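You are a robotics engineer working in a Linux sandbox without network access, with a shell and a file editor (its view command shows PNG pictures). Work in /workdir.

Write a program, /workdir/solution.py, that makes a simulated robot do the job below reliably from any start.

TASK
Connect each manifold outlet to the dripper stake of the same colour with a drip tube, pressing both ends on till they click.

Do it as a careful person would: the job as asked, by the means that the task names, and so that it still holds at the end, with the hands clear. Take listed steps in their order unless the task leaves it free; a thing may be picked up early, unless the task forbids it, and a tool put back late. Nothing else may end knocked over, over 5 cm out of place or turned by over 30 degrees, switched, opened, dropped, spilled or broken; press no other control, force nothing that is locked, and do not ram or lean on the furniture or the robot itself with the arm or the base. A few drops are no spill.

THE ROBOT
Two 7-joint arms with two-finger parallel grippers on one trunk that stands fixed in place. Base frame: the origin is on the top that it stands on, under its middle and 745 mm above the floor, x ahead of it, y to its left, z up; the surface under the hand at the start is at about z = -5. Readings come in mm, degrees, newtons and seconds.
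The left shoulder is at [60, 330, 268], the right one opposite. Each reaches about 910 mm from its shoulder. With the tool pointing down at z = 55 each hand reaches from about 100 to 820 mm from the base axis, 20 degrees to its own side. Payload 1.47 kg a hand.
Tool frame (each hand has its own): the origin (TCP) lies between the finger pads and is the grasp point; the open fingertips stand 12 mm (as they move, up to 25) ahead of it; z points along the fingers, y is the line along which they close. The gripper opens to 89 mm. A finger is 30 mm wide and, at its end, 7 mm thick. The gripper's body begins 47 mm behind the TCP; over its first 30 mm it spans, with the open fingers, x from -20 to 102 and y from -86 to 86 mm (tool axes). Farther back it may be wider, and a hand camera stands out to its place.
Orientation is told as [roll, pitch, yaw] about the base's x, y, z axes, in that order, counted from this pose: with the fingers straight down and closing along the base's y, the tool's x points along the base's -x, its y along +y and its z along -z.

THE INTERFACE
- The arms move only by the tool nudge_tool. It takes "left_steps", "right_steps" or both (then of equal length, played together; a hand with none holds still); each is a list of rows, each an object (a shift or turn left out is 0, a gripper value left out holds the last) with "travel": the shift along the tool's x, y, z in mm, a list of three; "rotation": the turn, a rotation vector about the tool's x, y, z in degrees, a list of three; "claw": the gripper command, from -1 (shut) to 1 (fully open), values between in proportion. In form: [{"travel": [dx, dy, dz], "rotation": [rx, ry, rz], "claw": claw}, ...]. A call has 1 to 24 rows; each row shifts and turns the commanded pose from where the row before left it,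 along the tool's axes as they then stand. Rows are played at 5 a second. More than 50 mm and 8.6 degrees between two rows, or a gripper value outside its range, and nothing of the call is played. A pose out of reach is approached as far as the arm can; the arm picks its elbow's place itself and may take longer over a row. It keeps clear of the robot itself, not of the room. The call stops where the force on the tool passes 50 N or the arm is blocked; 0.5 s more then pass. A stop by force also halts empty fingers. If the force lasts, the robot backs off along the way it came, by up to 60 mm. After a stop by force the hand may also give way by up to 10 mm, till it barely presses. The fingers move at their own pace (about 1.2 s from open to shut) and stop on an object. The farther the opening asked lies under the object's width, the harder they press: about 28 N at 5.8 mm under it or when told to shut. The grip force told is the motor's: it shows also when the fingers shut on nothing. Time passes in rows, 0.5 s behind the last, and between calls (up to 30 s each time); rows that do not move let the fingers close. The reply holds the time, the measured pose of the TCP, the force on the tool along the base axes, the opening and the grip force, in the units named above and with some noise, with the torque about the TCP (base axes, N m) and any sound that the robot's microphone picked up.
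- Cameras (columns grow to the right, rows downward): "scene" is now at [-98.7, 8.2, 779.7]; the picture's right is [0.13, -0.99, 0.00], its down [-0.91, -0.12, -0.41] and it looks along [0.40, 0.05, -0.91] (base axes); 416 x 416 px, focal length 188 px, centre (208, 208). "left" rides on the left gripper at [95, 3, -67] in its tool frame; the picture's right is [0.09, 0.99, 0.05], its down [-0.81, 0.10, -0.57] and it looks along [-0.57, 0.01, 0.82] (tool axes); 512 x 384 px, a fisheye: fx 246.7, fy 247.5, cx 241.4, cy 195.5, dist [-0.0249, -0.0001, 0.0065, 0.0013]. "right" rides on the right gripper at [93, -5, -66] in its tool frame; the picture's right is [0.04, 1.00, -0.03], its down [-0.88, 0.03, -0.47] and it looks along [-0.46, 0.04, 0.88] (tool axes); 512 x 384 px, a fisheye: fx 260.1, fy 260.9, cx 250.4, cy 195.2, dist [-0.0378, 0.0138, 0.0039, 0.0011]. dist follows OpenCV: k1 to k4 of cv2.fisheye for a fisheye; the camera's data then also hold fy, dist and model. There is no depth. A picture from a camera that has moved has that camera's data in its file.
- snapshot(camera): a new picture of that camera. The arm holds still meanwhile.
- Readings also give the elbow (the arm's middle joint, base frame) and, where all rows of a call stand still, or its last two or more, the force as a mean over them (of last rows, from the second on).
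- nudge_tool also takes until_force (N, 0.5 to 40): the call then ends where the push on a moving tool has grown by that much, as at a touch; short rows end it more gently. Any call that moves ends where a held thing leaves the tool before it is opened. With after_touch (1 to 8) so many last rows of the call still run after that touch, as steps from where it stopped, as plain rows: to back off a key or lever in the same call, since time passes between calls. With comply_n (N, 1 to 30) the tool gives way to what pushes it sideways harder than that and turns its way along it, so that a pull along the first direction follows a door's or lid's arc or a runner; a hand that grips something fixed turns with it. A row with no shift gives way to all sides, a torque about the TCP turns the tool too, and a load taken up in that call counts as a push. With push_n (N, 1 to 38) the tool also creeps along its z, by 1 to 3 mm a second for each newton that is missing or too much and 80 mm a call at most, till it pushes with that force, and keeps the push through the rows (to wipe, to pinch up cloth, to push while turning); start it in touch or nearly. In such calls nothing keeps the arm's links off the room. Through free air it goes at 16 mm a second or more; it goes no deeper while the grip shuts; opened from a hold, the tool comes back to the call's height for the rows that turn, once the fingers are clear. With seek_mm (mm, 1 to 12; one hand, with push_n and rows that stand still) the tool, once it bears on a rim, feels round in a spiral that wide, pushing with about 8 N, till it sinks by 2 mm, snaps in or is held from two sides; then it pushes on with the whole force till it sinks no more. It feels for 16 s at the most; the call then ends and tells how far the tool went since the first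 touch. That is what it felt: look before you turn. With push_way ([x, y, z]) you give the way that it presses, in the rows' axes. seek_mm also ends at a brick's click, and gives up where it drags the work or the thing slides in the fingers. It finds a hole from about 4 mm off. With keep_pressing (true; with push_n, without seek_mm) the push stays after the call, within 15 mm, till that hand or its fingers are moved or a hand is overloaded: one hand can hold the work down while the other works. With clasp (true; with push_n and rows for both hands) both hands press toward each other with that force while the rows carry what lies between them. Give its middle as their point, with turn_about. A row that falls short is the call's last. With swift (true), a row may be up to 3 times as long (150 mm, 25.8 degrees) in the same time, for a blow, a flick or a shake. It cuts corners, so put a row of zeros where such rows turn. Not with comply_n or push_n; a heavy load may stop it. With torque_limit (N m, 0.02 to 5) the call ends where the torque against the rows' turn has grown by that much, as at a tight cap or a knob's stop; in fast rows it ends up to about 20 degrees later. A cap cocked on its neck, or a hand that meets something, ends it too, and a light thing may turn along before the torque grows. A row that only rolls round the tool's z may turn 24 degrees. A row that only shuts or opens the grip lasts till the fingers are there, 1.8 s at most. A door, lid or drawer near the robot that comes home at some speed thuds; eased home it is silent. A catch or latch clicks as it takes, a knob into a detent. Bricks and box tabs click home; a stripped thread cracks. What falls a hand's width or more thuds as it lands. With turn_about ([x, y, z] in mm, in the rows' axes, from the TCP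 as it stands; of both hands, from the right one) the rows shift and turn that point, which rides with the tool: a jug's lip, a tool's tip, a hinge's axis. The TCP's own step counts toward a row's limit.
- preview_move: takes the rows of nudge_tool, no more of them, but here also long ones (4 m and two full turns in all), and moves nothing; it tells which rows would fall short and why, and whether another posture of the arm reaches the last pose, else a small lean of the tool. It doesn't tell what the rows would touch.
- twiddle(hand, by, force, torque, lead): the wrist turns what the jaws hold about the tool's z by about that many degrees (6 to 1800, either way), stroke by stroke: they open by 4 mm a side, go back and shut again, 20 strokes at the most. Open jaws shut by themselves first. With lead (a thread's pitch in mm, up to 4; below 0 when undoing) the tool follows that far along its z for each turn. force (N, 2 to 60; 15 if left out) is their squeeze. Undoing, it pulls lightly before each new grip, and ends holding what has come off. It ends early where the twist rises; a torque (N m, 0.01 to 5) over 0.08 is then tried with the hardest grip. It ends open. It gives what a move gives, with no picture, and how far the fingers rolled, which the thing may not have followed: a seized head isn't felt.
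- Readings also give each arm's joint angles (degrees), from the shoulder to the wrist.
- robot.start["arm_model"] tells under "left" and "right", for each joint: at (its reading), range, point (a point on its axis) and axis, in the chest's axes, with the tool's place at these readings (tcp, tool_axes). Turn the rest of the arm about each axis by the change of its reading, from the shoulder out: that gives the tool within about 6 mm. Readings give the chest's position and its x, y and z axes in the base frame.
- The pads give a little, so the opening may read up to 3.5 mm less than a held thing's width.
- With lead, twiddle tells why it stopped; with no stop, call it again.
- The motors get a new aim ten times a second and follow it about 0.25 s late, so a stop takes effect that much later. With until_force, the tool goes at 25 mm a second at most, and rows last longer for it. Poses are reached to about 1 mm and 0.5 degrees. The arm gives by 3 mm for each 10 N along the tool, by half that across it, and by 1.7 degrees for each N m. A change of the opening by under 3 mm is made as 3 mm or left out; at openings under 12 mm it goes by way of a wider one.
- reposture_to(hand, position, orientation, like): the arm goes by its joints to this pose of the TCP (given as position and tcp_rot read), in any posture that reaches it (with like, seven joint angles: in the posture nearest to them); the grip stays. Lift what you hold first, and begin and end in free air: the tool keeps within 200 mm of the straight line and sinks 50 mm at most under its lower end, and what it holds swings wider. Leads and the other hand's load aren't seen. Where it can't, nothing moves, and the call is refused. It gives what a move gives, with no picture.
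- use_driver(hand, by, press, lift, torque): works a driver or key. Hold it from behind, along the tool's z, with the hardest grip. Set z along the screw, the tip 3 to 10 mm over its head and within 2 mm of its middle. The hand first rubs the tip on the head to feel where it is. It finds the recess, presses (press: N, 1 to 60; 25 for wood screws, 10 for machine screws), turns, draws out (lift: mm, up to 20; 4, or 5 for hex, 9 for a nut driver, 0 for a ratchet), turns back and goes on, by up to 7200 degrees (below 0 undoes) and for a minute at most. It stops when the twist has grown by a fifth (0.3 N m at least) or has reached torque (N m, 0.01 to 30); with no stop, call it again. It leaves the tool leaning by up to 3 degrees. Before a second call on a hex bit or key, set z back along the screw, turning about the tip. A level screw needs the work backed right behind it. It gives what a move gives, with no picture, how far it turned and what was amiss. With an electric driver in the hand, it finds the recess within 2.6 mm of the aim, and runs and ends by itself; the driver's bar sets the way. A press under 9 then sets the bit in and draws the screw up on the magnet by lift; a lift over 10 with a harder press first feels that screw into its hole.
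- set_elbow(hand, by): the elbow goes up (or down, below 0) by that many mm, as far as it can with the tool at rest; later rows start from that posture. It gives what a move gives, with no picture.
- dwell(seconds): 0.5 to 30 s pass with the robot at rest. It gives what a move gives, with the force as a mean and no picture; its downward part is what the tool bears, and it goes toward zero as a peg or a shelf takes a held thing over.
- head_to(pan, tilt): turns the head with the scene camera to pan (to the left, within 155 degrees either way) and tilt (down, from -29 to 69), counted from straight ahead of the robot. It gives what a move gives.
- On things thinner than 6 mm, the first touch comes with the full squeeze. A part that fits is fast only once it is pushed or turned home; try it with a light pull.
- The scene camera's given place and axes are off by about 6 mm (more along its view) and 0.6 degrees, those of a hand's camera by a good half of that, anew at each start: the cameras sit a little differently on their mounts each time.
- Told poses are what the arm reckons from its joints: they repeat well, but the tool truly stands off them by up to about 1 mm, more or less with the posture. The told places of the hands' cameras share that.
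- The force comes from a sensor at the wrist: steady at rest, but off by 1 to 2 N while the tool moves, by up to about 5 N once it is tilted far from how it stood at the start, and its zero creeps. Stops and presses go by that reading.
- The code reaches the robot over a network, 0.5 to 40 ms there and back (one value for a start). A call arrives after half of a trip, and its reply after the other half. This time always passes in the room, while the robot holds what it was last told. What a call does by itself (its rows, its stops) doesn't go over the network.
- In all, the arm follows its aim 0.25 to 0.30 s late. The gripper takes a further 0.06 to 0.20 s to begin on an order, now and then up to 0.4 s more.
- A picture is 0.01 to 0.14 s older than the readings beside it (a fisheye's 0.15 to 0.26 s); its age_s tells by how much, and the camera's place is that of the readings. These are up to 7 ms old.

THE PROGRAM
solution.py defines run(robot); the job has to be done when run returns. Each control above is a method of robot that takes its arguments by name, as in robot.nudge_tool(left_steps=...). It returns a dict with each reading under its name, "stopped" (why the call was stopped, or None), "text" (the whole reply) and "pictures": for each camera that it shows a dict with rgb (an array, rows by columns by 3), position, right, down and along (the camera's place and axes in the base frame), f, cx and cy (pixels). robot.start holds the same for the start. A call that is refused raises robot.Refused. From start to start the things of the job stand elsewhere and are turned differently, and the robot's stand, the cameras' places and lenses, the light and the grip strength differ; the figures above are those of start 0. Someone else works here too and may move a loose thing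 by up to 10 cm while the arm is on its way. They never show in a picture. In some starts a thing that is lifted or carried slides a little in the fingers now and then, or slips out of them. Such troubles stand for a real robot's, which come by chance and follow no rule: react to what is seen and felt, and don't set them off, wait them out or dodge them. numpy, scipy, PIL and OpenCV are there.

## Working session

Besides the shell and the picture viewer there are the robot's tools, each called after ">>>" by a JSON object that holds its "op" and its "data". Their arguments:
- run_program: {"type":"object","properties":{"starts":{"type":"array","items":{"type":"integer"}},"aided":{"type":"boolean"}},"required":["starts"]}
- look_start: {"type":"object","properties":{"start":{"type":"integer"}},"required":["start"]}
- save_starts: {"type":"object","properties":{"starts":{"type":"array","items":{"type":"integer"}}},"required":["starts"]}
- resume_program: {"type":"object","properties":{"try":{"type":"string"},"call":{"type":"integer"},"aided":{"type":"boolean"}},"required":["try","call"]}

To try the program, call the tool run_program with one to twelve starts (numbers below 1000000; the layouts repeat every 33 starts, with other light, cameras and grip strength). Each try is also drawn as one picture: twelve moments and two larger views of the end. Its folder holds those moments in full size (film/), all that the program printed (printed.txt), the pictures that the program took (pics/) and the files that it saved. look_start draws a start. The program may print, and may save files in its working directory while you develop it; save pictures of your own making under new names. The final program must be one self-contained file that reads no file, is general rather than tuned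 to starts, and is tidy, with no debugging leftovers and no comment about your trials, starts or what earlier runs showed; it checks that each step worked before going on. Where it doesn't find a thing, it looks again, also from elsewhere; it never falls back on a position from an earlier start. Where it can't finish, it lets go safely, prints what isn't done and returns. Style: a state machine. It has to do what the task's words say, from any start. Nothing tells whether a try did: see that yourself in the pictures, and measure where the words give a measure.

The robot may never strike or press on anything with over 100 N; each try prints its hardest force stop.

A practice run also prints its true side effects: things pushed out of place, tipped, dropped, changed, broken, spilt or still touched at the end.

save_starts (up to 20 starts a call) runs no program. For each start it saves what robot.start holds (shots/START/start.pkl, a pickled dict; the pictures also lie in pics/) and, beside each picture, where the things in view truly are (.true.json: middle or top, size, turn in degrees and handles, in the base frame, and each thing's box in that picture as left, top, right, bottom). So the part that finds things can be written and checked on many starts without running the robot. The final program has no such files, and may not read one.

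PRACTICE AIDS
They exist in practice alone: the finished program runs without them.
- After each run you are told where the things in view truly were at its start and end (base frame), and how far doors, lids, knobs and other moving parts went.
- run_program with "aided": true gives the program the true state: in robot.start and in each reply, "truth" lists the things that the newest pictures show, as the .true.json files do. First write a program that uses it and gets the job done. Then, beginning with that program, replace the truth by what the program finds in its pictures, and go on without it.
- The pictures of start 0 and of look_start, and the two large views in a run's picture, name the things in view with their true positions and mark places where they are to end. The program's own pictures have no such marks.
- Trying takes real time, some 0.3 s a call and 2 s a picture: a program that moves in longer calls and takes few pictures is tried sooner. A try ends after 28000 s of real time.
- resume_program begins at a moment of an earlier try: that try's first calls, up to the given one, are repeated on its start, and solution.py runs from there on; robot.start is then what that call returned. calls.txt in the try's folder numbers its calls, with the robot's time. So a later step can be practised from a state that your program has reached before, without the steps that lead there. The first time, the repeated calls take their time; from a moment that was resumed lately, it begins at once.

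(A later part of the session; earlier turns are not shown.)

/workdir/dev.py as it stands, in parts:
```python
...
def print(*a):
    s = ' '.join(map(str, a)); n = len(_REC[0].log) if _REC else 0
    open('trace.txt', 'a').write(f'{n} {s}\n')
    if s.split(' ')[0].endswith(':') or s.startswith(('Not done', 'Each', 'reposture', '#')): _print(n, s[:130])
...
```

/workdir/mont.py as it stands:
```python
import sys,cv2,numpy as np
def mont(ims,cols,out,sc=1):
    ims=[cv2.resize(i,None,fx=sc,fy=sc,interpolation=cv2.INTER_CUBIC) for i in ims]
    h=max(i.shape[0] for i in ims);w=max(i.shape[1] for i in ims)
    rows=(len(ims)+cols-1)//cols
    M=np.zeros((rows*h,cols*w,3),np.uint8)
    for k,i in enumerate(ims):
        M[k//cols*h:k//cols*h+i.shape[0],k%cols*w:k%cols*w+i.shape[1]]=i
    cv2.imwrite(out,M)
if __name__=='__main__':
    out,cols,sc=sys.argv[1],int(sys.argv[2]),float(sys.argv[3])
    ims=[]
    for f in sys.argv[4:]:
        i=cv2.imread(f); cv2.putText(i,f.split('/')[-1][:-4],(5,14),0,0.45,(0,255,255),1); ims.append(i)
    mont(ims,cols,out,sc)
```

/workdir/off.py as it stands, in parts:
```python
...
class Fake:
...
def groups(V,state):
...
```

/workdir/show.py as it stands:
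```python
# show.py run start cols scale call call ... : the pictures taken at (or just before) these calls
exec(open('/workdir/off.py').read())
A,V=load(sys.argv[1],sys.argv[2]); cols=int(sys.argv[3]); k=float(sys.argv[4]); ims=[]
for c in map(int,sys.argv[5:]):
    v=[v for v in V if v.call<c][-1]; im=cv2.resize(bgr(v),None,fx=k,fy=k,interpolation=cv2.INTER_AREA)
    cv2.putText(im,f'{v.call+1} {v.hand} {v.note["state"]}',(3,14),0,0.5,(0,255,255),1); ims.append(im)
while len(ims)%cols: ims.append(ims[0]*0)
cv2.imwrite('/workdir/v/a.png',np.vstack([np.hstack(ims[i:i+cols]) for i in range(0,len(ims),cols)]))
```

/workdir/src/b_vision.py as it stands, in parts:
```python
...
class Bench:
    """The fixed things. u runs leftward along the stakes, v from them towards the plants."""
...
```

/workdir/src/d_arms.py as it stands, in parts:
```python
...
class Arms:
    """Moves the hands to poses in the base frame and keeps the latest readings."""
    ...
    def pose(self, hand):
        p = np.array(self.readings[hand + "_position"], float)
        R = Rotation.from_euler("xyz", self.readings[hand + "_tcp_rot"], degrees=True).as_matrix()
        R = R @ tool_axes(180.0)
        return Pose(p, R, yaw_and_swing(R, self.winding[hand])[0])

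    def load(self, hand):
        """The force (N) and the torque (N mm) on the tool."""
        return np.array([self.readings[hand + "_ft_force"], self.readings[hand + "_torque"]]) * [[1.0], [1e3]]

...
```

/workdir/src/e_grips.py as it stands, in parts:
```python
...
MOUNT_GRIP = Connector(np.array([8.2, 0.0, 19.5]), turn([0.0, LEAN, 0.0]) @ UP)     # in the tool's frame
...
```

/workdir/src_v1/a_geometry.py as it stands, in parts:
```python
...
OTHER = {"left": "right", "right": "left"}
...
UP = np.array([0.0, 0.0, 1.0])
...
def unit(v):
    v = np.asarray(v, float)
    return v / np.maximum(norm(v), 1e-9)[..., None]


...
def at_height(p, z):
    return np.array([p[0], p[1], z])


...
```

```bash
cd /workdir && grep -h "map\|why" runs/024_start10/trace.txt | cut -c1-330; grep -h "near" runs/024_start2/trace.txt | cut -c1-330
```

```text
20 why 333 -257 0 right [(-245, 'l14other arm,r14other arm+'), (-230, 'l14other arm+'), (-210, 'l13other arm,r14other arm+'), (-190, 'l14other arm,r14other arm+'), (-170, 'l13other arm,r13other arm+'), (-150, 'l13other arm'), (-130, 'l12other arm'), (-115, 'l13other arm,r13other arm+')]
45 why 333 -257 3 left [(-115, "r12robot's b+"), (-130, "r13robot's b"), (115, "r13robot's b"), (130, "r13robot's b"), (-150, "r12robot's b"), (150, "r13robot's b"), (-170, "r12robot's b"), (170, 'r13joint 2, ')]
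61 why 333 -257 3 right [(-245, 'l14other arm,r15other arm+'), (-230, 'l14other arm,r15other arm+'), (-210, 'l14other arm,r14other arm+'), (-190, 'l14other arm,r15other arm+'), (-170, 'l13other arm,r15other arm+'), (-150, 'l13other arm'), (-130, 'l13other arm'), (-115, 'l13other arm')]
77 why 333 -257 4 left [(115, "l11stretched,r14robot's b+"), (130, 'l11stretched+'), (-115, "r12robot's b"), (150, "l11stretched,r13robot's b+"), (-130, "l11joint 4 a,r12robot's b+"), (170, "l11stretched,r13robot's b+"), (-150, "l10stretched,r12robot's b+"), (-170, "l10stretched,r12robot's b+")]
93 why 333 -257 4 right [(-245, 'l15other arm,r15other arm+'), (-230, 'l15other arm,r15other arm+'), (-210, 'l14other arm'), (-190, 'l14other arm,r14other arm+'), (-170, 'l13other arm,r15other arm+'), (-150, 'l13other arm,r15other arm+'), (-130, 'l13other arm'), (-115, 'l14stretched')]
93 map 333 -257 -1 0l+130/24(1) 0r--(16) 1l+150/12(1) 1r-210/12(1) 2l+130/20(1) 2r-245/66(6) 3l--(16) 3r--(16) 4l--(16) 4r--(16)
112 why 300 -260 0 left [(115, "r13robot's b"), (130, "r13robot's b"), (-115, "r11robot's b"), (150, "r13robot's b"), (-130, "r11robot's b"), (170, "r13robot's b"), (-150, "r12robot's b"), (-170, "r12robot's b")]
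128 why 300 -260 0 right [(-245, 'l13other arm,r14other arm+'), (-230, 'l13other arm,r14other arm+'), (-210, 'l13other arm,r13other arm+'), (-190, 'l13other arm,r13other arm+'), (-170, 'l12other arm,r12other arm+'), (-150, 'l11other arm'), (-115, 'l12other arm,r12other arm+'), (-130, 'l11other arm')]
145 why 300 -260 1 right [(-230, 'l13other arm+'), (-245, 'l13other arm+'), (-210, 'l13other arm+'), (-190, 'l13other arm'), (-170, 'l12other arm'), (-150, 'l12other arm,r12other arm+'), (-115, 'l12stretched,r12other arm+'), (-130, 'l12other arm,r12other arm+')]
162 why 300 -260 2 right [(-245, 'l13other arm+'), (-230, 'l13other arm+'), (-210, 'l13other arm'), (-190, 'l13other arm,r14other arm+'), (-170, 'l12other arm,r13other arm+'), (-150, 'l12other arm,r13other arm+'), (-115, 'l12other arm'), (-130, 'l12other arm,r13other arm+')]
179 why 300 -260 3 right [(-245, 'l14other arm,r14other arm+'), (-230, 'l14other arm,r14other arm+'), (-210, 'l13other arm,r15other arm+'), (-190, 'l13other arm,r15other arm+'), (-170, 'l12other arm,r14other arm+'), (-150, 'l12other arm'), (-130, 'l12other arm'), (-115, 'l12other arm')]
195 why 300 -260 4 left [(-115, "r11robot's b"), (-130, "r11robot's b"), (115, "l13other arm,r13robot's b+"), (-150, "l13other arm,r12robot's b+"), (130, "l13other arm,r13robot's b+"), (-170, "l12other arm,r12robot's b+"), (150, "l14other arm,r13robot's b+"), (170, 'l13other arm,r13joint 2, +')]
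211 why 300 -260 4 right [(-245, 'l14other arm,r14other arm+'), (-230, 'l14other arm,r14other arm+'), (-210, 'l14other arm'), (-190, 'l14other arm,r14other arm+'), (-170, 'l13other arm,r13other arm+'), (-150, 'l13other arm,r13other arm+'), (-130, 'l12other arm'), (-115, 'l12other arm')]
211 map 300 -260 10 0l--(16) 0r--(16) 1l+150/19(1) 1r--(16) 2l+115/26(1) 2r--(16) 3l-115/26(1) 3r--(16) 4l--(16) 4r--(16)
234 why 300 -200 1 right [(-170, "r14robot's b+"), (-210, "r14robot's b+"), (-190, "l15robot's b,r14robot's b+"), (-230, "r14robot's b+"), (115, "r12robot's b+"), (-150, "r14robot's b+"), (-130, "l15other arm,r14robot's b+"), (-115, "l14other arm,r14robot's b+")]
251 why 300 -200 2 right [(-190, 'r14joint 2, +'), (-210, 'r14joint 2, +'), (-230, 'r14joint 2, +'), (-170, 'r14joint 2, +'), (115, 'r12joint 2, +'), (-150, 'l14other arm,r14joint 2, +'), (-130, 'l14other arm,r14joint 2, +'), (-115, 'l14other arm,r14joint 2, +')]
267 why 300 -200 3 left [(115, "r12robot's b+"), (130, "r12robot's b+"), (150, "r12robot's b"), (170, "r12robot's b"), (190, "r13robot's b"), (-115, "r12robot's b"), (-150, "r12robot's b"), (-130, "r12robot's b")]
283 why 300 -200 3 right [(-245, 'l14other arm+'), (-230, 'l14other arm'), (-210, 'l14other arm,r14other arm+'), (-190, 'l14other arm,r14other arm+'), (-170, 'l14other arm,r14other arm+'), (-150, 'l14other arm,r14other arm+'), (-130, 'l14other arm,r14other arm+'), (-115, 'l14other arm,r14other arm+')]
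300 why 300 -200 4 right [(-245, 'l14other arm+'), (-230, 'l14other arm+'), (-210, 'l14other arm+'), (-190, 'l14other arm'), (-170, 'l14other arm,r15other arm+'), (-150, 'l14other arm,r15other arm+'), (-130, 'l14other arm'), (-115, 'l14other arm,r14other arm+')]
300 map 300 -200 -10 0l+150/12(1) 0r-230/20(2) 1l+190/4(1) 1r--(16) 2l+170/4(1) 2r--(16) 3l--(16) 3r--(16) 4l+150/16(1) 4r--(16)
319 why 400 -260 0 left [(150, 'l4stretched+'), (130, 'l4stretched+'), (115, 'l4stretched+'), (170, "l4stretched,r13robot's b+"), (190, 'l5stretched,r14joint 2, +'), (-115, "l4stretched,r13robot's b+"), (-130, "l4stretched,r12robot's b+"), (210, 'l5stretched,r14joint 2, +')]
336 why 400 -260 1 left [(170, 'l4stretched+'), (150, 'l4stretched+'), (130, 'l4stretched+'), (115, 'l4stretched+'), (190, 'l5stretched+'), (210, 'l5stretched,r14joint 4 a+'), (-115, "l4stretched,r13robot's b+"), (-130, "l4stretched,r13robot's b+")]
353 why 400 -260 2 left [(150, 'l4stretched+'), (170, 'l4stretched+'), (130, 'l4stretched+'), (115, 'l4stretched,r12other arm+'), (190, 'l5stretched,r14joint 4 a+'), (-115, "l4stretched,r13robot's b+"), (210, 'l5stretched,r14joint 2, +'), (-130, "l4stretched,r12robot's b+")]
370 why 400 -260 3 left [(115, 'l4stretched+'), (130, 'l4stretched+'), (-115, "l4stretched,r13robot's b+"), (150, 'l4stretched,r13joint 2, +'), (-130, "l4stretched,r13robot's b+"), (170, 'l4stretched,r13joint 2, +'), (-150, "l4stretched,r12robot's b+"), (190, 'l5stretched,r13joint 2, +')]
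386 why 400 -260 3 right [(115, 'l12other arm+'), (-230, 'l15other arm+'), (-210, 'l14other arm'), (-190, 'l14other arm'), (-170, 'l14other arm'), (-130, 'l14other arm'), (-150, 'l14stretched,r15other arm+'), (-115, 'l13other arm')]
402 why 400 -260 4 left [(130, 'l4stretched,r13other arm+'), (115, 'l4stretched,r14other arm+'), (150, 'l4stretched+'), (-115, "l4stretched,r13robot's b+"), (170, 'l4stretched,r13other arm+'), (-130, "l4stretched,r13robot's b+"), (190, 'l5stretched,r14joint 2, +'), (-150, 'l4stretched,r12joint 4, +')]
418 why 400 -260 4 right [(-230, 'l14other arm+'), (115, 'l12other arm+'), (-210, 'l14other arm+'), (-190, 'l14other arm'), (-170, 'l14other arm'), (-115, 'l14other arm'), (-150, 'l14other arm'), (-130, 'l14stretched,r15other arm+')]
418 map 400 -260 -12 0l--(16) 0r-210/17(1) 1l--(16) 1r-190/4(1) 2l--(16) 2r-190/9(1) 3l--(16) 3r--(16) 4l--(16) 4r--(16)
444 why 342 -159 3 right [(-245, 'l14other arm+'), (-230, 'l14other arm+'), (-210, 'l14other arm+'), (-190, 'l14other arm'), (-170, 'l14other arm'), (-150, 'l14other arm,r14other arm+'), (-115, 'l14stretched,r15other arm+'), (-130, 'l14other arm,r14other arm+')]
448 map 342 -159 -6 0l+170/4(1) 0r-190/9(1) 1l+190/4(1) 1r-170/4(1) 2l+170/4(1) 2r-190/4(1) 3l+130/20(1) 3r--(16) 4l+150/12(1) 4r-245/26(3)
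478 why 310 -150 3 right [(-245, 'l14other arm+'), (-230, 'l14other arm'), (-210, 'l14other arm'), (-190, 'l14other arm'), (-170, 'l13other arm,r13other arm+'), (-150, 'l12other arm'), (-115, 'l12other arm'), (-130, 'l12other arm')]
497 why 310 -150 4 right [(-245, 'l14other arm+'), (-230, 'l14other arm+'), (-210, 'l14other arm'), (-190, 'l15other arm,r15other arm+'), (-170, 'l13other arm'), (-115, 'l13other arm'), (-130, 'l13stretched,r14other arm+'), (-150, 'l13other arm,r14other arm+')]
497 map 310 -150 12 0l+130/20(1) 0r-230/20(1) 1l+170/4(1) 1r-190/4(1) 2l+150/52(5) 2r-210/12(1) 3l+115/40(1) 3r--(16) 4l+130/65(3) 4r--(16)
513 map 332 -94 -2 0l+170/5(1) 0r-190/5(1) 1l+170/5(1) 1r-190/5(1) 2l+190/4(1) 2r-170/4(1) 3l+150/12(1) 3r-245/26(3) 4l+170/4(1) 4r-210/12(2)
549 why 299 26 4 right [(-190, 'r14joint 4, +'), (-150, 'r14joint 4, +'), (-210, 'r14joint 4, +'), (-170, "l14robot's b,r14joint 4, +"), (-130, 'r14joint 4, +'), (-115, 'r14joint 4, +'), (-230, 'r14joint 4, +'), (115, "l12robot's b,r12joint 4, +")]
549 map 299 26 -8 0l+170/4(1) 0r-190/4(1) 1l+210/12(1) 1r-150/12(1) 2l+190/4(1) 2r-170/4(1) 3l+190/4(1) 3r-210/52(8) 4l+210/12(2) 4r--(16)
569 why 400 0 0 right [(-190, 'r11stretched+'), (-170, 'r10stretched+'), (-210, 'r11stretched+'), (-230, 'r11stretched+'), (-245, 'r11stretched+'), (-150, 'l13other arm,r10stretched+'), (-130, 'l13other arm,r10stretched+'), (-115, 'r10stretched+')]
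586 why 400 0 1 right [(-190, 'r11stretched+'), (-170, 'r10stretched+'), (-150, 'r10stretched+'), (-130, 'l12other arm,r10stretched+'), (-115, 'l12other arm,r10stretched+'), (-210, 'r11stretched+'), (-230, 'r11stretched+'), (115, "l13robot's b,r10stretched+")]
603 why 400 0 2 right [(-190, 'r11stretched+'), (-170, 'r10stretched+'), (-210, 'r11stretched+'), (-150, 'r10stretched+'), (-130, 'l13other arm,r10stretched+'), (-115, 'r10stretched+'), (-230, 'r11stretched+'), (-245, 'r11stretched+')]
620 why 400 0 3 right [(-210, 'r11stretched+'), (-190, 'r11stretched+'), (-230, 'r11stretched+'), (-245, 'r11stretched+'), (-170, 'l13other arm,r10stretched+'), (-150, 'l12other arm,r10stretched+'), (-115, 'l12other arm,r10stretched+'), (-130, 'l13other arm,r10stretched+')]
637 why 400 0 4 right [(-190, 'r11stretched+'), (-210, 'r11stretched+'), (-230, 'r11stretched+'), (-170, 'r10stretched+'), (-245, 'r11stretched+'), (-150, 'r10stretched+'), (-130, 'r10stretched+'), (-115, 'r10stretched+')]
637 map 400 0 12 0l+170/4(1) 0r--(16) 1l+170/4(1) 1r--(16) 2l+170/4(1) 2r--(16) 3l+150/12(1) 3r--(16) 4l+170/4(1) 4r--(16)
650 map 348 98 -8 0l+190/8(1) 0r-170/11(1) 1l+230/25(1) 1r-130/20(1) 2l+210/16(1) 2r-150/12(1) 3l+170/4(1) 3r-190/4(1) 4l+190/4(1) 4r-170/4(1)
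677 why 310 160 2 left [(210, "l14robot's b+"), (230, "l14robot's b+"), (245, "l14robot's b+"), (190, "l14robot's b+"), (170, "l14robot's b,r14other arm+"), (150, 'l15joint 4 a+'), (130, 'l13other arm,r13other arm+'), (115, 'l13other arm,r13other arm+')]
682 map 310 160 10 0l+190/4(1) 0r-170/4(1) 1l+245/68(5) 1r-130/20(1) 2l--(16) 2r-150/12(1) 3l+170/9(1) 3r-190/9(1) 4l+170/4(1) 4r-190/4(1)
698 map 390 160 -12 0l+230/20(1) 0r-130/60(4) 1l+245/33(1) 1r+115/26(1) 2l+245/26(1) 2r-130/22(1) 3l+190/4(1) 3r-170/4(1) 4l+210/12(1) 4r-150/12(1)
12 near (150, 373, 0) 0 -55:ok/20 -45:l7joint 7 a+/5 -32:l6robot's b/-22 -18:l5robot's b/-51 0:l5robot's b/-51 18:l5robot's b/-40 32:l5robot's b/-47 45:l4robot's b/-51 55:l5robot's b/-52
21 near (150, 373, 0) 180 -55:l7robot's b/-48 -45:l7robot's b/-43 -32:l2joint 2 a/-55 -18:l2robot's b/-49 0:l2robot's b/-23 18:l3robot's b/9 32:l3robot's b+/14 45:ok/17 55:ok/20
30 near (182, 285, 0) 0 -55:l5robot's b/32 -45:l5robot's b/27 -32:l5robot's b/20 -18:l3robot's b/14 0:l3robot's b/12 18:l4robot's b/14 32:l4robot's b/13 45:l4robot's b/-0 55:l5robot's b/3
39 near (182, 285, 0) 180 -55:l3robot's b/3 -45:l3robot's b/-0 -32:l2robot's b/13 -18:l2robot's b/14 0:l2robot's b/12 18:l2robot's b/14 32:l4robot's b/20 45:l4robot's b/27 55:l4robot's b/32
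```

View /workdir/runs/023_start3/film.png

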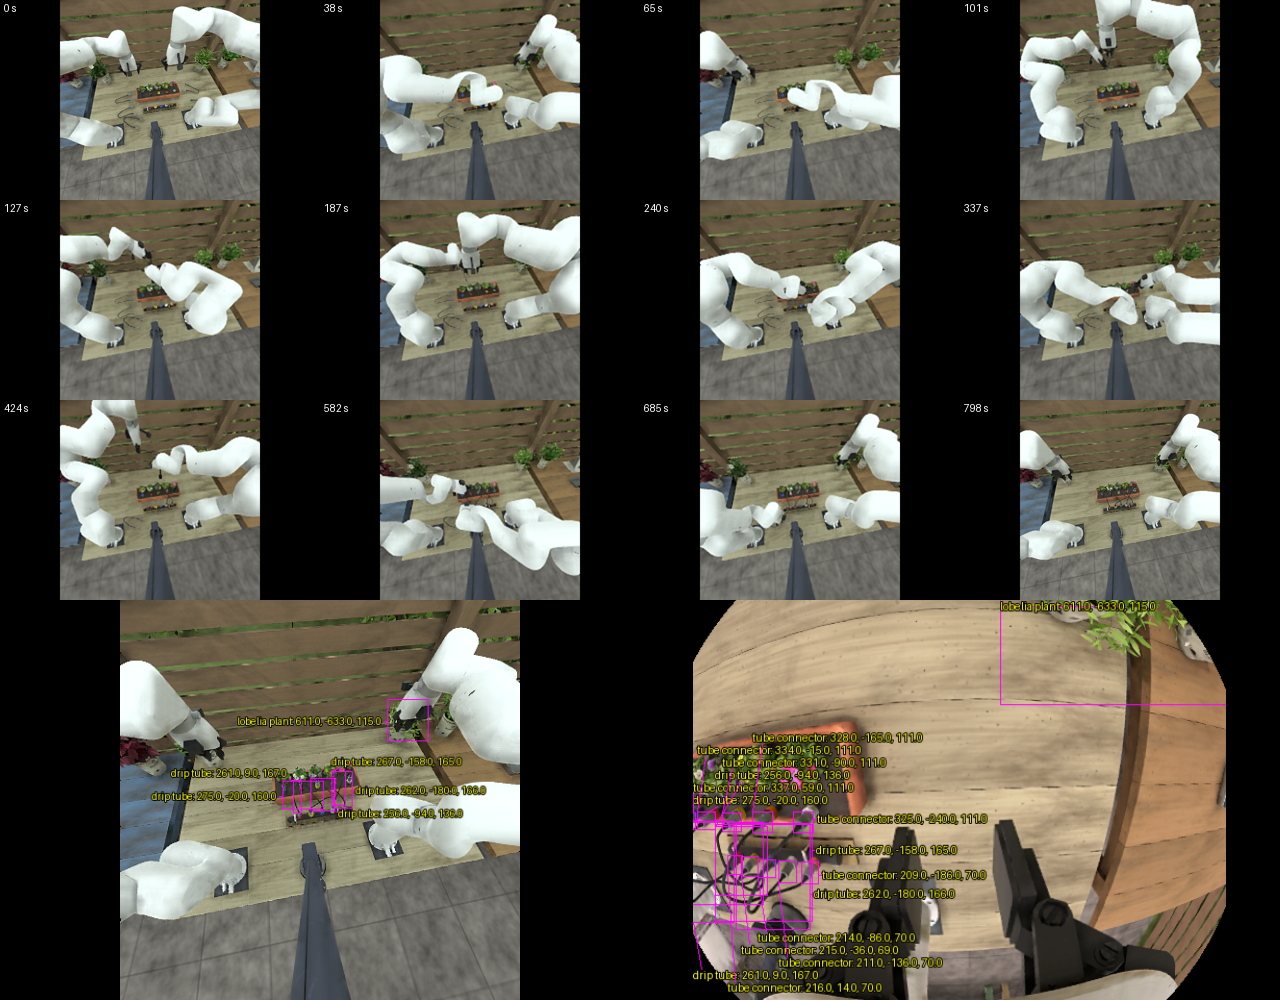

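```bash
cd /workdir && ls shots && python3 - <<'E'
import json,glob,numpy as np,pickle
for s in sorted(int(d.split('/')[-1]) for d in glob.glob('shots/*')):
    T={}
    for f in glob.glob(f'shots/{s}/pics/*.true.json'):
        j=json.load(open(f))
        L=j if isinstance(j,list) else j.get('things',j)
        for t in L:
            p=t.get('centre') or t.get('top')
            T[(t['name'],tuple(p))]=t
    C=[k[1][:2] for k in T if k[0]=='tube connector']
    O=[(k[0],k[1]) for k in T if 'tube' not in k[0]]
    print(s,[(int(a),int(b)) for a,b in C],O[:3])
st=pickle.load(open('shots/0/start.pkl','rb')); print(st['arm_model'])
E
```

```text
0
1
10
11
12
13
14
15
16
17
18
19
2
3
4
5
6
7
8
9
0 [(236, 340), (275, 305), (287, 363), (357, 331), (439, 339), (479, 358), (97, -169), (160, -122), (288, -222), (336, -266)] []
1 [(128, 50), (155, 70), (260, 226), (324, 178), (521, 140), (290, -391), (327, -367), (492, -314), (574, -292)] []
2 [(150, 373), (182, 285), (286, 280), (386, 286), (507, 157), (572, 227), (23, -135), (73, -115), (285, -233), (313, -264)] [('white daisy plant', (670.0, 506.0, 151.0))]
3 [(77, 155), (140, 112), (205, 159), (281, 182), (357, 187), (420, 199), (152, -395), (228, -410), (349, -371), (421, -421)] [('white daisy plant', (651.0, 422.0, 155.0))]
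4 [(274, 313), (319, 310), (339, 256), (457, 306), (600, 204), (683, 151), (241, -320), (320, -261), (404, -272), (485, -285)] []
5 [(130, 251), (200, 162), (299, 216), (322, 218), (571, 100), (540, 125), (244, -307), (291, -318), (336, -357), (390, -269)] []
6 [(98, 460), (189, 451), (347, 489), (307, 492), (414, 453), (424, 423), (222, -220), (262, -238), (466, -25), (526, 1)] []
7 [(133, 146), (174, 129), (252, 153), (283, 129), (514, 70), (552, 120), (368, -446), (359, -416), (392, -347), (472, -321)] []
8 [(184, 373), (228, 381), (272, 307), (316, 314), (485, 241), (564, 190), (9, -127), (132, -112), (211, -200), (327, -268)] [('white daisy plant', (716.0, 496.0, 150.0))]
9 [(93, 245), (126, 109), (193, 99), (257, 103), (467, 144), (518, 196), (211, -377), (290, -439), (430, -412), (500, -391)] []
10 [(122, -73), (216, -71), (229, 55), (310, 95), (444, -30), (533, 26), (91, -492), (177, -526), (310, -556), (354, -561)] []
11 [(121, 434), (163, 445), (301, 498), (352, 506), (604, 365), (624, 387), (140, -8), (217, -54), (330, -25), (398, -89)] []
12 [(181, 175), (273, 152), (295, 198), (339, 199), (388, 229), (430, 237), (226, -287), (266, -246), (586, -207)] [('white daisy plant', (634.0, 491.0, 154.0)), ('white daisy nursery pot', (636.0, 497.0, 56.0))]
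13 [(148, 379), (235, 361), (352, 351), (372, 354), (459, 338), (496, 359), (207, -131), (256, -151), (326, -161), (418, -185)] [('white daisy plant', (719.0, 578.0, 153.0))]
14 [(194, 261), (235, 246), (312, 352), (363, 384), (561, 278), (600, 312), (147, -47), (167, -86), (207, -141), (240, -129)] [('white daisy plant', (784.0, 488.0, 157.0))]
15 [(56, 92), (100, 168), (236, 161), (278, 162), (428, 160), (488, 53), (238, -441), (310, -357), (385, -348), (468, -382)] []
16 [(194, 103), (276, 95), (345, 156), (405, 99), (516, 4), (574, 25), (121, -416), (170, -431), (246, -415), (274, -405)] [('white daisy plant', (696.0, 334.0, 159.0))]
17 [(130, 107), (191, 154), (235, 124), (319, 78), (503, 32), (548, 27), (292, -399), (318, -392), (522, -341), (579, -349)] [('lobelia plant', (687.0, -663.0, 120.0))]
18 [(109, 88), (153, 107), (252, 193), (272, 205), (458, 94), (542, 84), (157, -425), (256, -418), (237, -342), (319, -324)] []
19 [(134, 179), (242, 140), (312, 145), (382, 129), (408, 137), (462, 148), (247, -321), (294, -323), (394, -393), (404, -355)] []
{'left': {'at': [66.08, -45.92, -37.96, 129.26, -26.22, 89.88, -142.31], 'range': [[-175.0, 175.0], [-116.0, 118.0], [-175.0, 175.0], [-3.0, 181.0], [-175.0, 175.0], [-95.0, 178.0], [-175.0, 175.0]], 'point': [[60.0, 330.0, 0.0], [60.0, 330.0, 0.0], [-25.4, 522.4, 203.9], [15.8, 509.2, 233.6], [308.1, 327.1, 302.6], [308.1, 327.1, 302.6], [368.3, 280.6, 205.6]], 'axis': [[0.0, 0.0, -1.0], [0.9141, 0.4055, 0.0], [0.2913, -0.6566, -0.6957], [0.5472, 0.7109, -0.4418], [-0.7919, 0.6106, 0.0017], [0.6106, 0.7919, -0.0001], [-0.0002, 0.0003, 1.0]], 'slides': [False, False, False, False, False, False, False], 'tcp': [368.3, 280.6, 55.8], 'tool_axes': [[-1.0, -0.0009, -0.0002], [-0.0009, 1.0, -0.0003], [0.0002, -0.0003, -1.0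]]}, 'right': {'at': [27.58, 6.55, 11.35, 93.66, -1.3, 79.96, -140.94], 'range': [[-175.0, 175.0], [-116.0, 118.0], [-175.0, 175.0], [-3.0, 181.0], [-175.0, 175.0], [-95.0, 178.0], [-175.0, 175.0]], 'point': [[60.0, -330.0, 0.0], [60.0, -330.0, 0.0], [89.6, -314.5, 291.1], [130.2, -281.7, 285.3], [403.5, -61.9, 301.6], [403.5, -61.9, 301.6], [462.5, -14.0, 204.6]], 'axis': [[0.0, 0.0, 1.0], [-0.463, 0.8863, 0.0], [0.1011, 0.0528, 0.9935], [-0.6273, 0.7785, 0.0224], [0.7642, 0.6208, -0.1749], [-0.6305, 0.7762, 0.0001], [-0.0005, -0.0004, -1.0]], 'slides': [False, False, False, False, False, False, False], 'tcp': [462.4, -14.1, 54.8], 'tool_axes': [[-1.0, -0.0004, 0.0005], [-0.0004, 1.0, -0.0004], [-0.0005, -0.0004, -1.0]]}}
```

```bash
cd /workdir && cat > t10.py <<'E'
exec(open('/workdir/off.py').read())
import re
rows=[]
for d in sorted(glob.glob('runs/02[1-4]_*')):
    run,st=re.match(r'runs/(\d+)_start(\d+)',d).groups()
    try: L=open(d+'/trace.txt').read().splitlines()
    except: continue
    log=pickle.load(open(d+'/log.pkl','rb')); A=Arms(Fake(log[0])); log=log[1]
    for l in L:
        m=re.match(r'(\d+) +held ([\d.]+) n,y,m\[(.*)\] tilt (\d+)/(\d+)',l)
        if m:
            i=int(m[1]); h=log[i-1][1]['camera']; A.readings=log[i-2][2]; P=A.pose(h); mouth=P.R@MOUNT_GRIP.mouth
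            f=unit(at_height(np.cross(P.R[:,1],UP),0)); f*=np.sign(f@P.R[:,0]-f@P.R[:,2])
            H=A.pose(OTHER[h]).p-P.p
            rows.append((round(np.degrees(np.arcsin(mouth@f))),round(np.degrees(np.arcsin(mouth@np.cross(UP,f)))),run,st,i,h[0],m[2],m[3],m[4]+'/'+m[5],int(H@f),int(H[2])))
for r in sorted(rows): print(*r)
E
python3 t10.py; python3 - <<'E'
import pickle,numpy as np
c=pickle.load(open('/workdir/cal14.pkl','rb')); print(type(c), list(c)[:30] if isinstance(c,dict) else len(c))
E
```

```text
-36 6 024 2 183 r 15.6 -0.5 -0.1 -1.  36/36 -68 140
-28 8 023 2 307 r 16.0  0.3 -0.1 -0.3 29/31 -58 74
-23 -14 023 5 259 r 16.3 0.5 0.3 0.1 27/29 -53 51
-23 -1 023 3 557 l 16.0 -0.9 -0.4  1.1 23/23 -66 104
-22 -4 023 3 353 l 16.3 -0.7  0.1  1.6 23/21 -61 45
-21 1 023 2 417 r 15.6  1.   0.1 -0.1 21/22 -61 70
-20 -2 023 2 211 l 15.6 1.3 0.6 0.6 20/19 -63 98
-20 6 023 3 175 r 16.3 -0.3  0.5 -0.4 21/20 -65 97
-20 10 023 0 441 l 16.8  1.  -0.1 -0.7 22/23 2 212
-19 0 023 13 389 r 15.5 1.2 0.5 0.3 19/16 -63 64
-18 0 023 3 438 r 16.0 -0.2  0.2 -0.6 18/21 -65 83
-17 0 023 0 115 l 16.8  0.8 -0.6 -0.3 17/16 -67 105
-17 0 023 10 156 r 15.9  0.3 -0.3  0.5 17/14 -65 76
-16 -2 023 5 117 r 16.3  1.7  0.1 -0.1 16/20 -63 79
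-16 0 023 0 372 l 16.8  1.2 -0.1 -1.4 16/16 -69 95
-16 4 023 0 292 l 16.4  1.3 -0.4  0.1 17/16 -67 116
-16 19 023 5 99 l 16.1  0.5  0.2 -0.3 26/22 31 200
-15 0 023 13 302 l 15.5 -0.2 -1.   1.5 15/17 -67 76
-14 3 023 3 266 l 16.0  0.5 -0.1  0.6 14/17 -67 93
-13 -25 023 0 276 r 16.8  1.3  0.2 -0.1 29/28 24 221
-13 -2 023 0 199 r 16.8 0.1 0.5 0.6 13/15 -67 93
-13 16 023 0 183 l 16.8 -2.4  0.1  0.1 21/20 25 208
-13 20 023 10 139 l 15.9 0.1 0.3 0.3 24/23 28 197
-12 -18 024 0 100 l 16.8 -1.9 -0.6 -0.9 22/20 -106 212
-12 -1 023 5 338 l 16.3 1.3 0.6 0.2 12/17 -65 88
-12 4 023 13 213 r 15.5 -1.9 -0.1  0.8 13/12 -64 75
-11 -20 023 13 286 r 15.5 -0.  -0.2  0.1 23/23 34 205
-11 -17 023 0 97 r 16.8 -0.   0.1  0.5 21/20 27 216
-10 -17 023 0 354 r 16.8  0.3  0.3 -0.1 20/20 32 216
-10 -1 023 13 120 r 15.5 -5.8 -0.2  0.6 10/11 -64 76
-10 22 023 13 373 l 15.5 1.5 0.8 1.5 24/24 35 188
-9 19 023 3 421 l 16.3 -1.  -0.3  1.5 21/21 32 204
-7 -32 023 3 541 r 16.0 -0.4  0.1 -0.1 33/33 35 207
-7 -19 023 5 322 r 16.3  1.4 -0.2 -2.1 20/21 30 209
-7 24 023 2 401 l 16.0  0.2  0.6 -0.1 25/25 34 195
-6 -2 023 2 124 l 16.0 -5.3  0.7 -3.6 6/7 -68 89
-6 1 023 3 120 r 0.0 -32.1  -4.1   5.  6/11 -69 84
-6 20 023 5 172 l 16.3 -0.6  0.1 -0.8 21/21 -33 50
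-5 -31 023 13 469 r 15.5 0.3 0.1 0.7 32/32 38 212
-5 -5 023 3 335 r 16.0  2.8  0.3 -0.3 7/9 37 202
-4 -23 023 2 195 r 16.0  1.3 -0.5  0.8 23/24 36 201
-2 25 023 2 289 l 15.6 -1.2  1.4  1.1 25/25 40 198
-1 25 024 2 204 l 16.0 -0.7  1.9  0.9 25/25 -7 142
1 25 024 2 146 l 15.6  0.4  1.7 -0.1 25/26 42 198
4 10 023 5 241 l 16.1 0.4 0.  0.5 11/11 -51 193
9 -20 023 3 249 r 16.3 -0.4  0.1  0.4 22/23 -48 204
9 1 023 0 475 r 0.0 -54.1  30.4  10.3 9/4 -64 127
12 1 023 0 552 r 16.8 -12.7   0.   -1.6 12/7 -57 137
12 21 023 13 104 l 16.0 1.  1.  1.3 24/25 -41 189
14 13 023 3 102 l 16.0 -1.3 -0.5 -0.6 20/20 -33 201
15 -19 023 2 106 r 16.0 -2.2 -0.2  0.1 25/25 -36 201
32 -8 023 3 158 l 16.0 -1.4 -0.3 -0.8 33/32 -52 236
<class 'dict'> [0, 1, 2, 3, 5, 6, 7, 10, 13, 15, 16, 19]
```

```bash
cd /workdir && cp -r src src_v2 && python3 - <<'E'
exec(open('off.py').read())
c=pickle.load(open('/workdir/cal14.pkl','rb'))
for s,v in c.items():
    t=[x for x in (v if isinstance(v,(tuple,list)) else v.values()) if isinstance(x,np.ndarray) and x.shape==(10,3)][0]
    b=Bench(t); print(s,b.origin,round(b.yaw),end=' | ')
E
python3 show.py 23 3 3 0.8 12 16 20 24 28 604
```

```text
0 [343.9  49.3  -4.1] -3 | 1 [371.5 -70.6  -3.9] 14 | 2 [298.4  30.4  -7.8] -8 | 3 [331.1 -89.1  -4.7] -2 | 5 [367.8 -31.6  -5.1] 2 | 6 [350.1 119.5  -2.7] -5 | 7 [364.3 -85.2  -7.8] 11 | 10 [ 327.8 -257.5   -6.5] -1 | 13 [348.6 103.8  -5. ] -6 | 15 [326.5 -75.5   2.2] 9 | 16 [ 345.  -157.5    0.4] -6 | 19 [ 373.  -105.6   -1.5] 0 | 
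```

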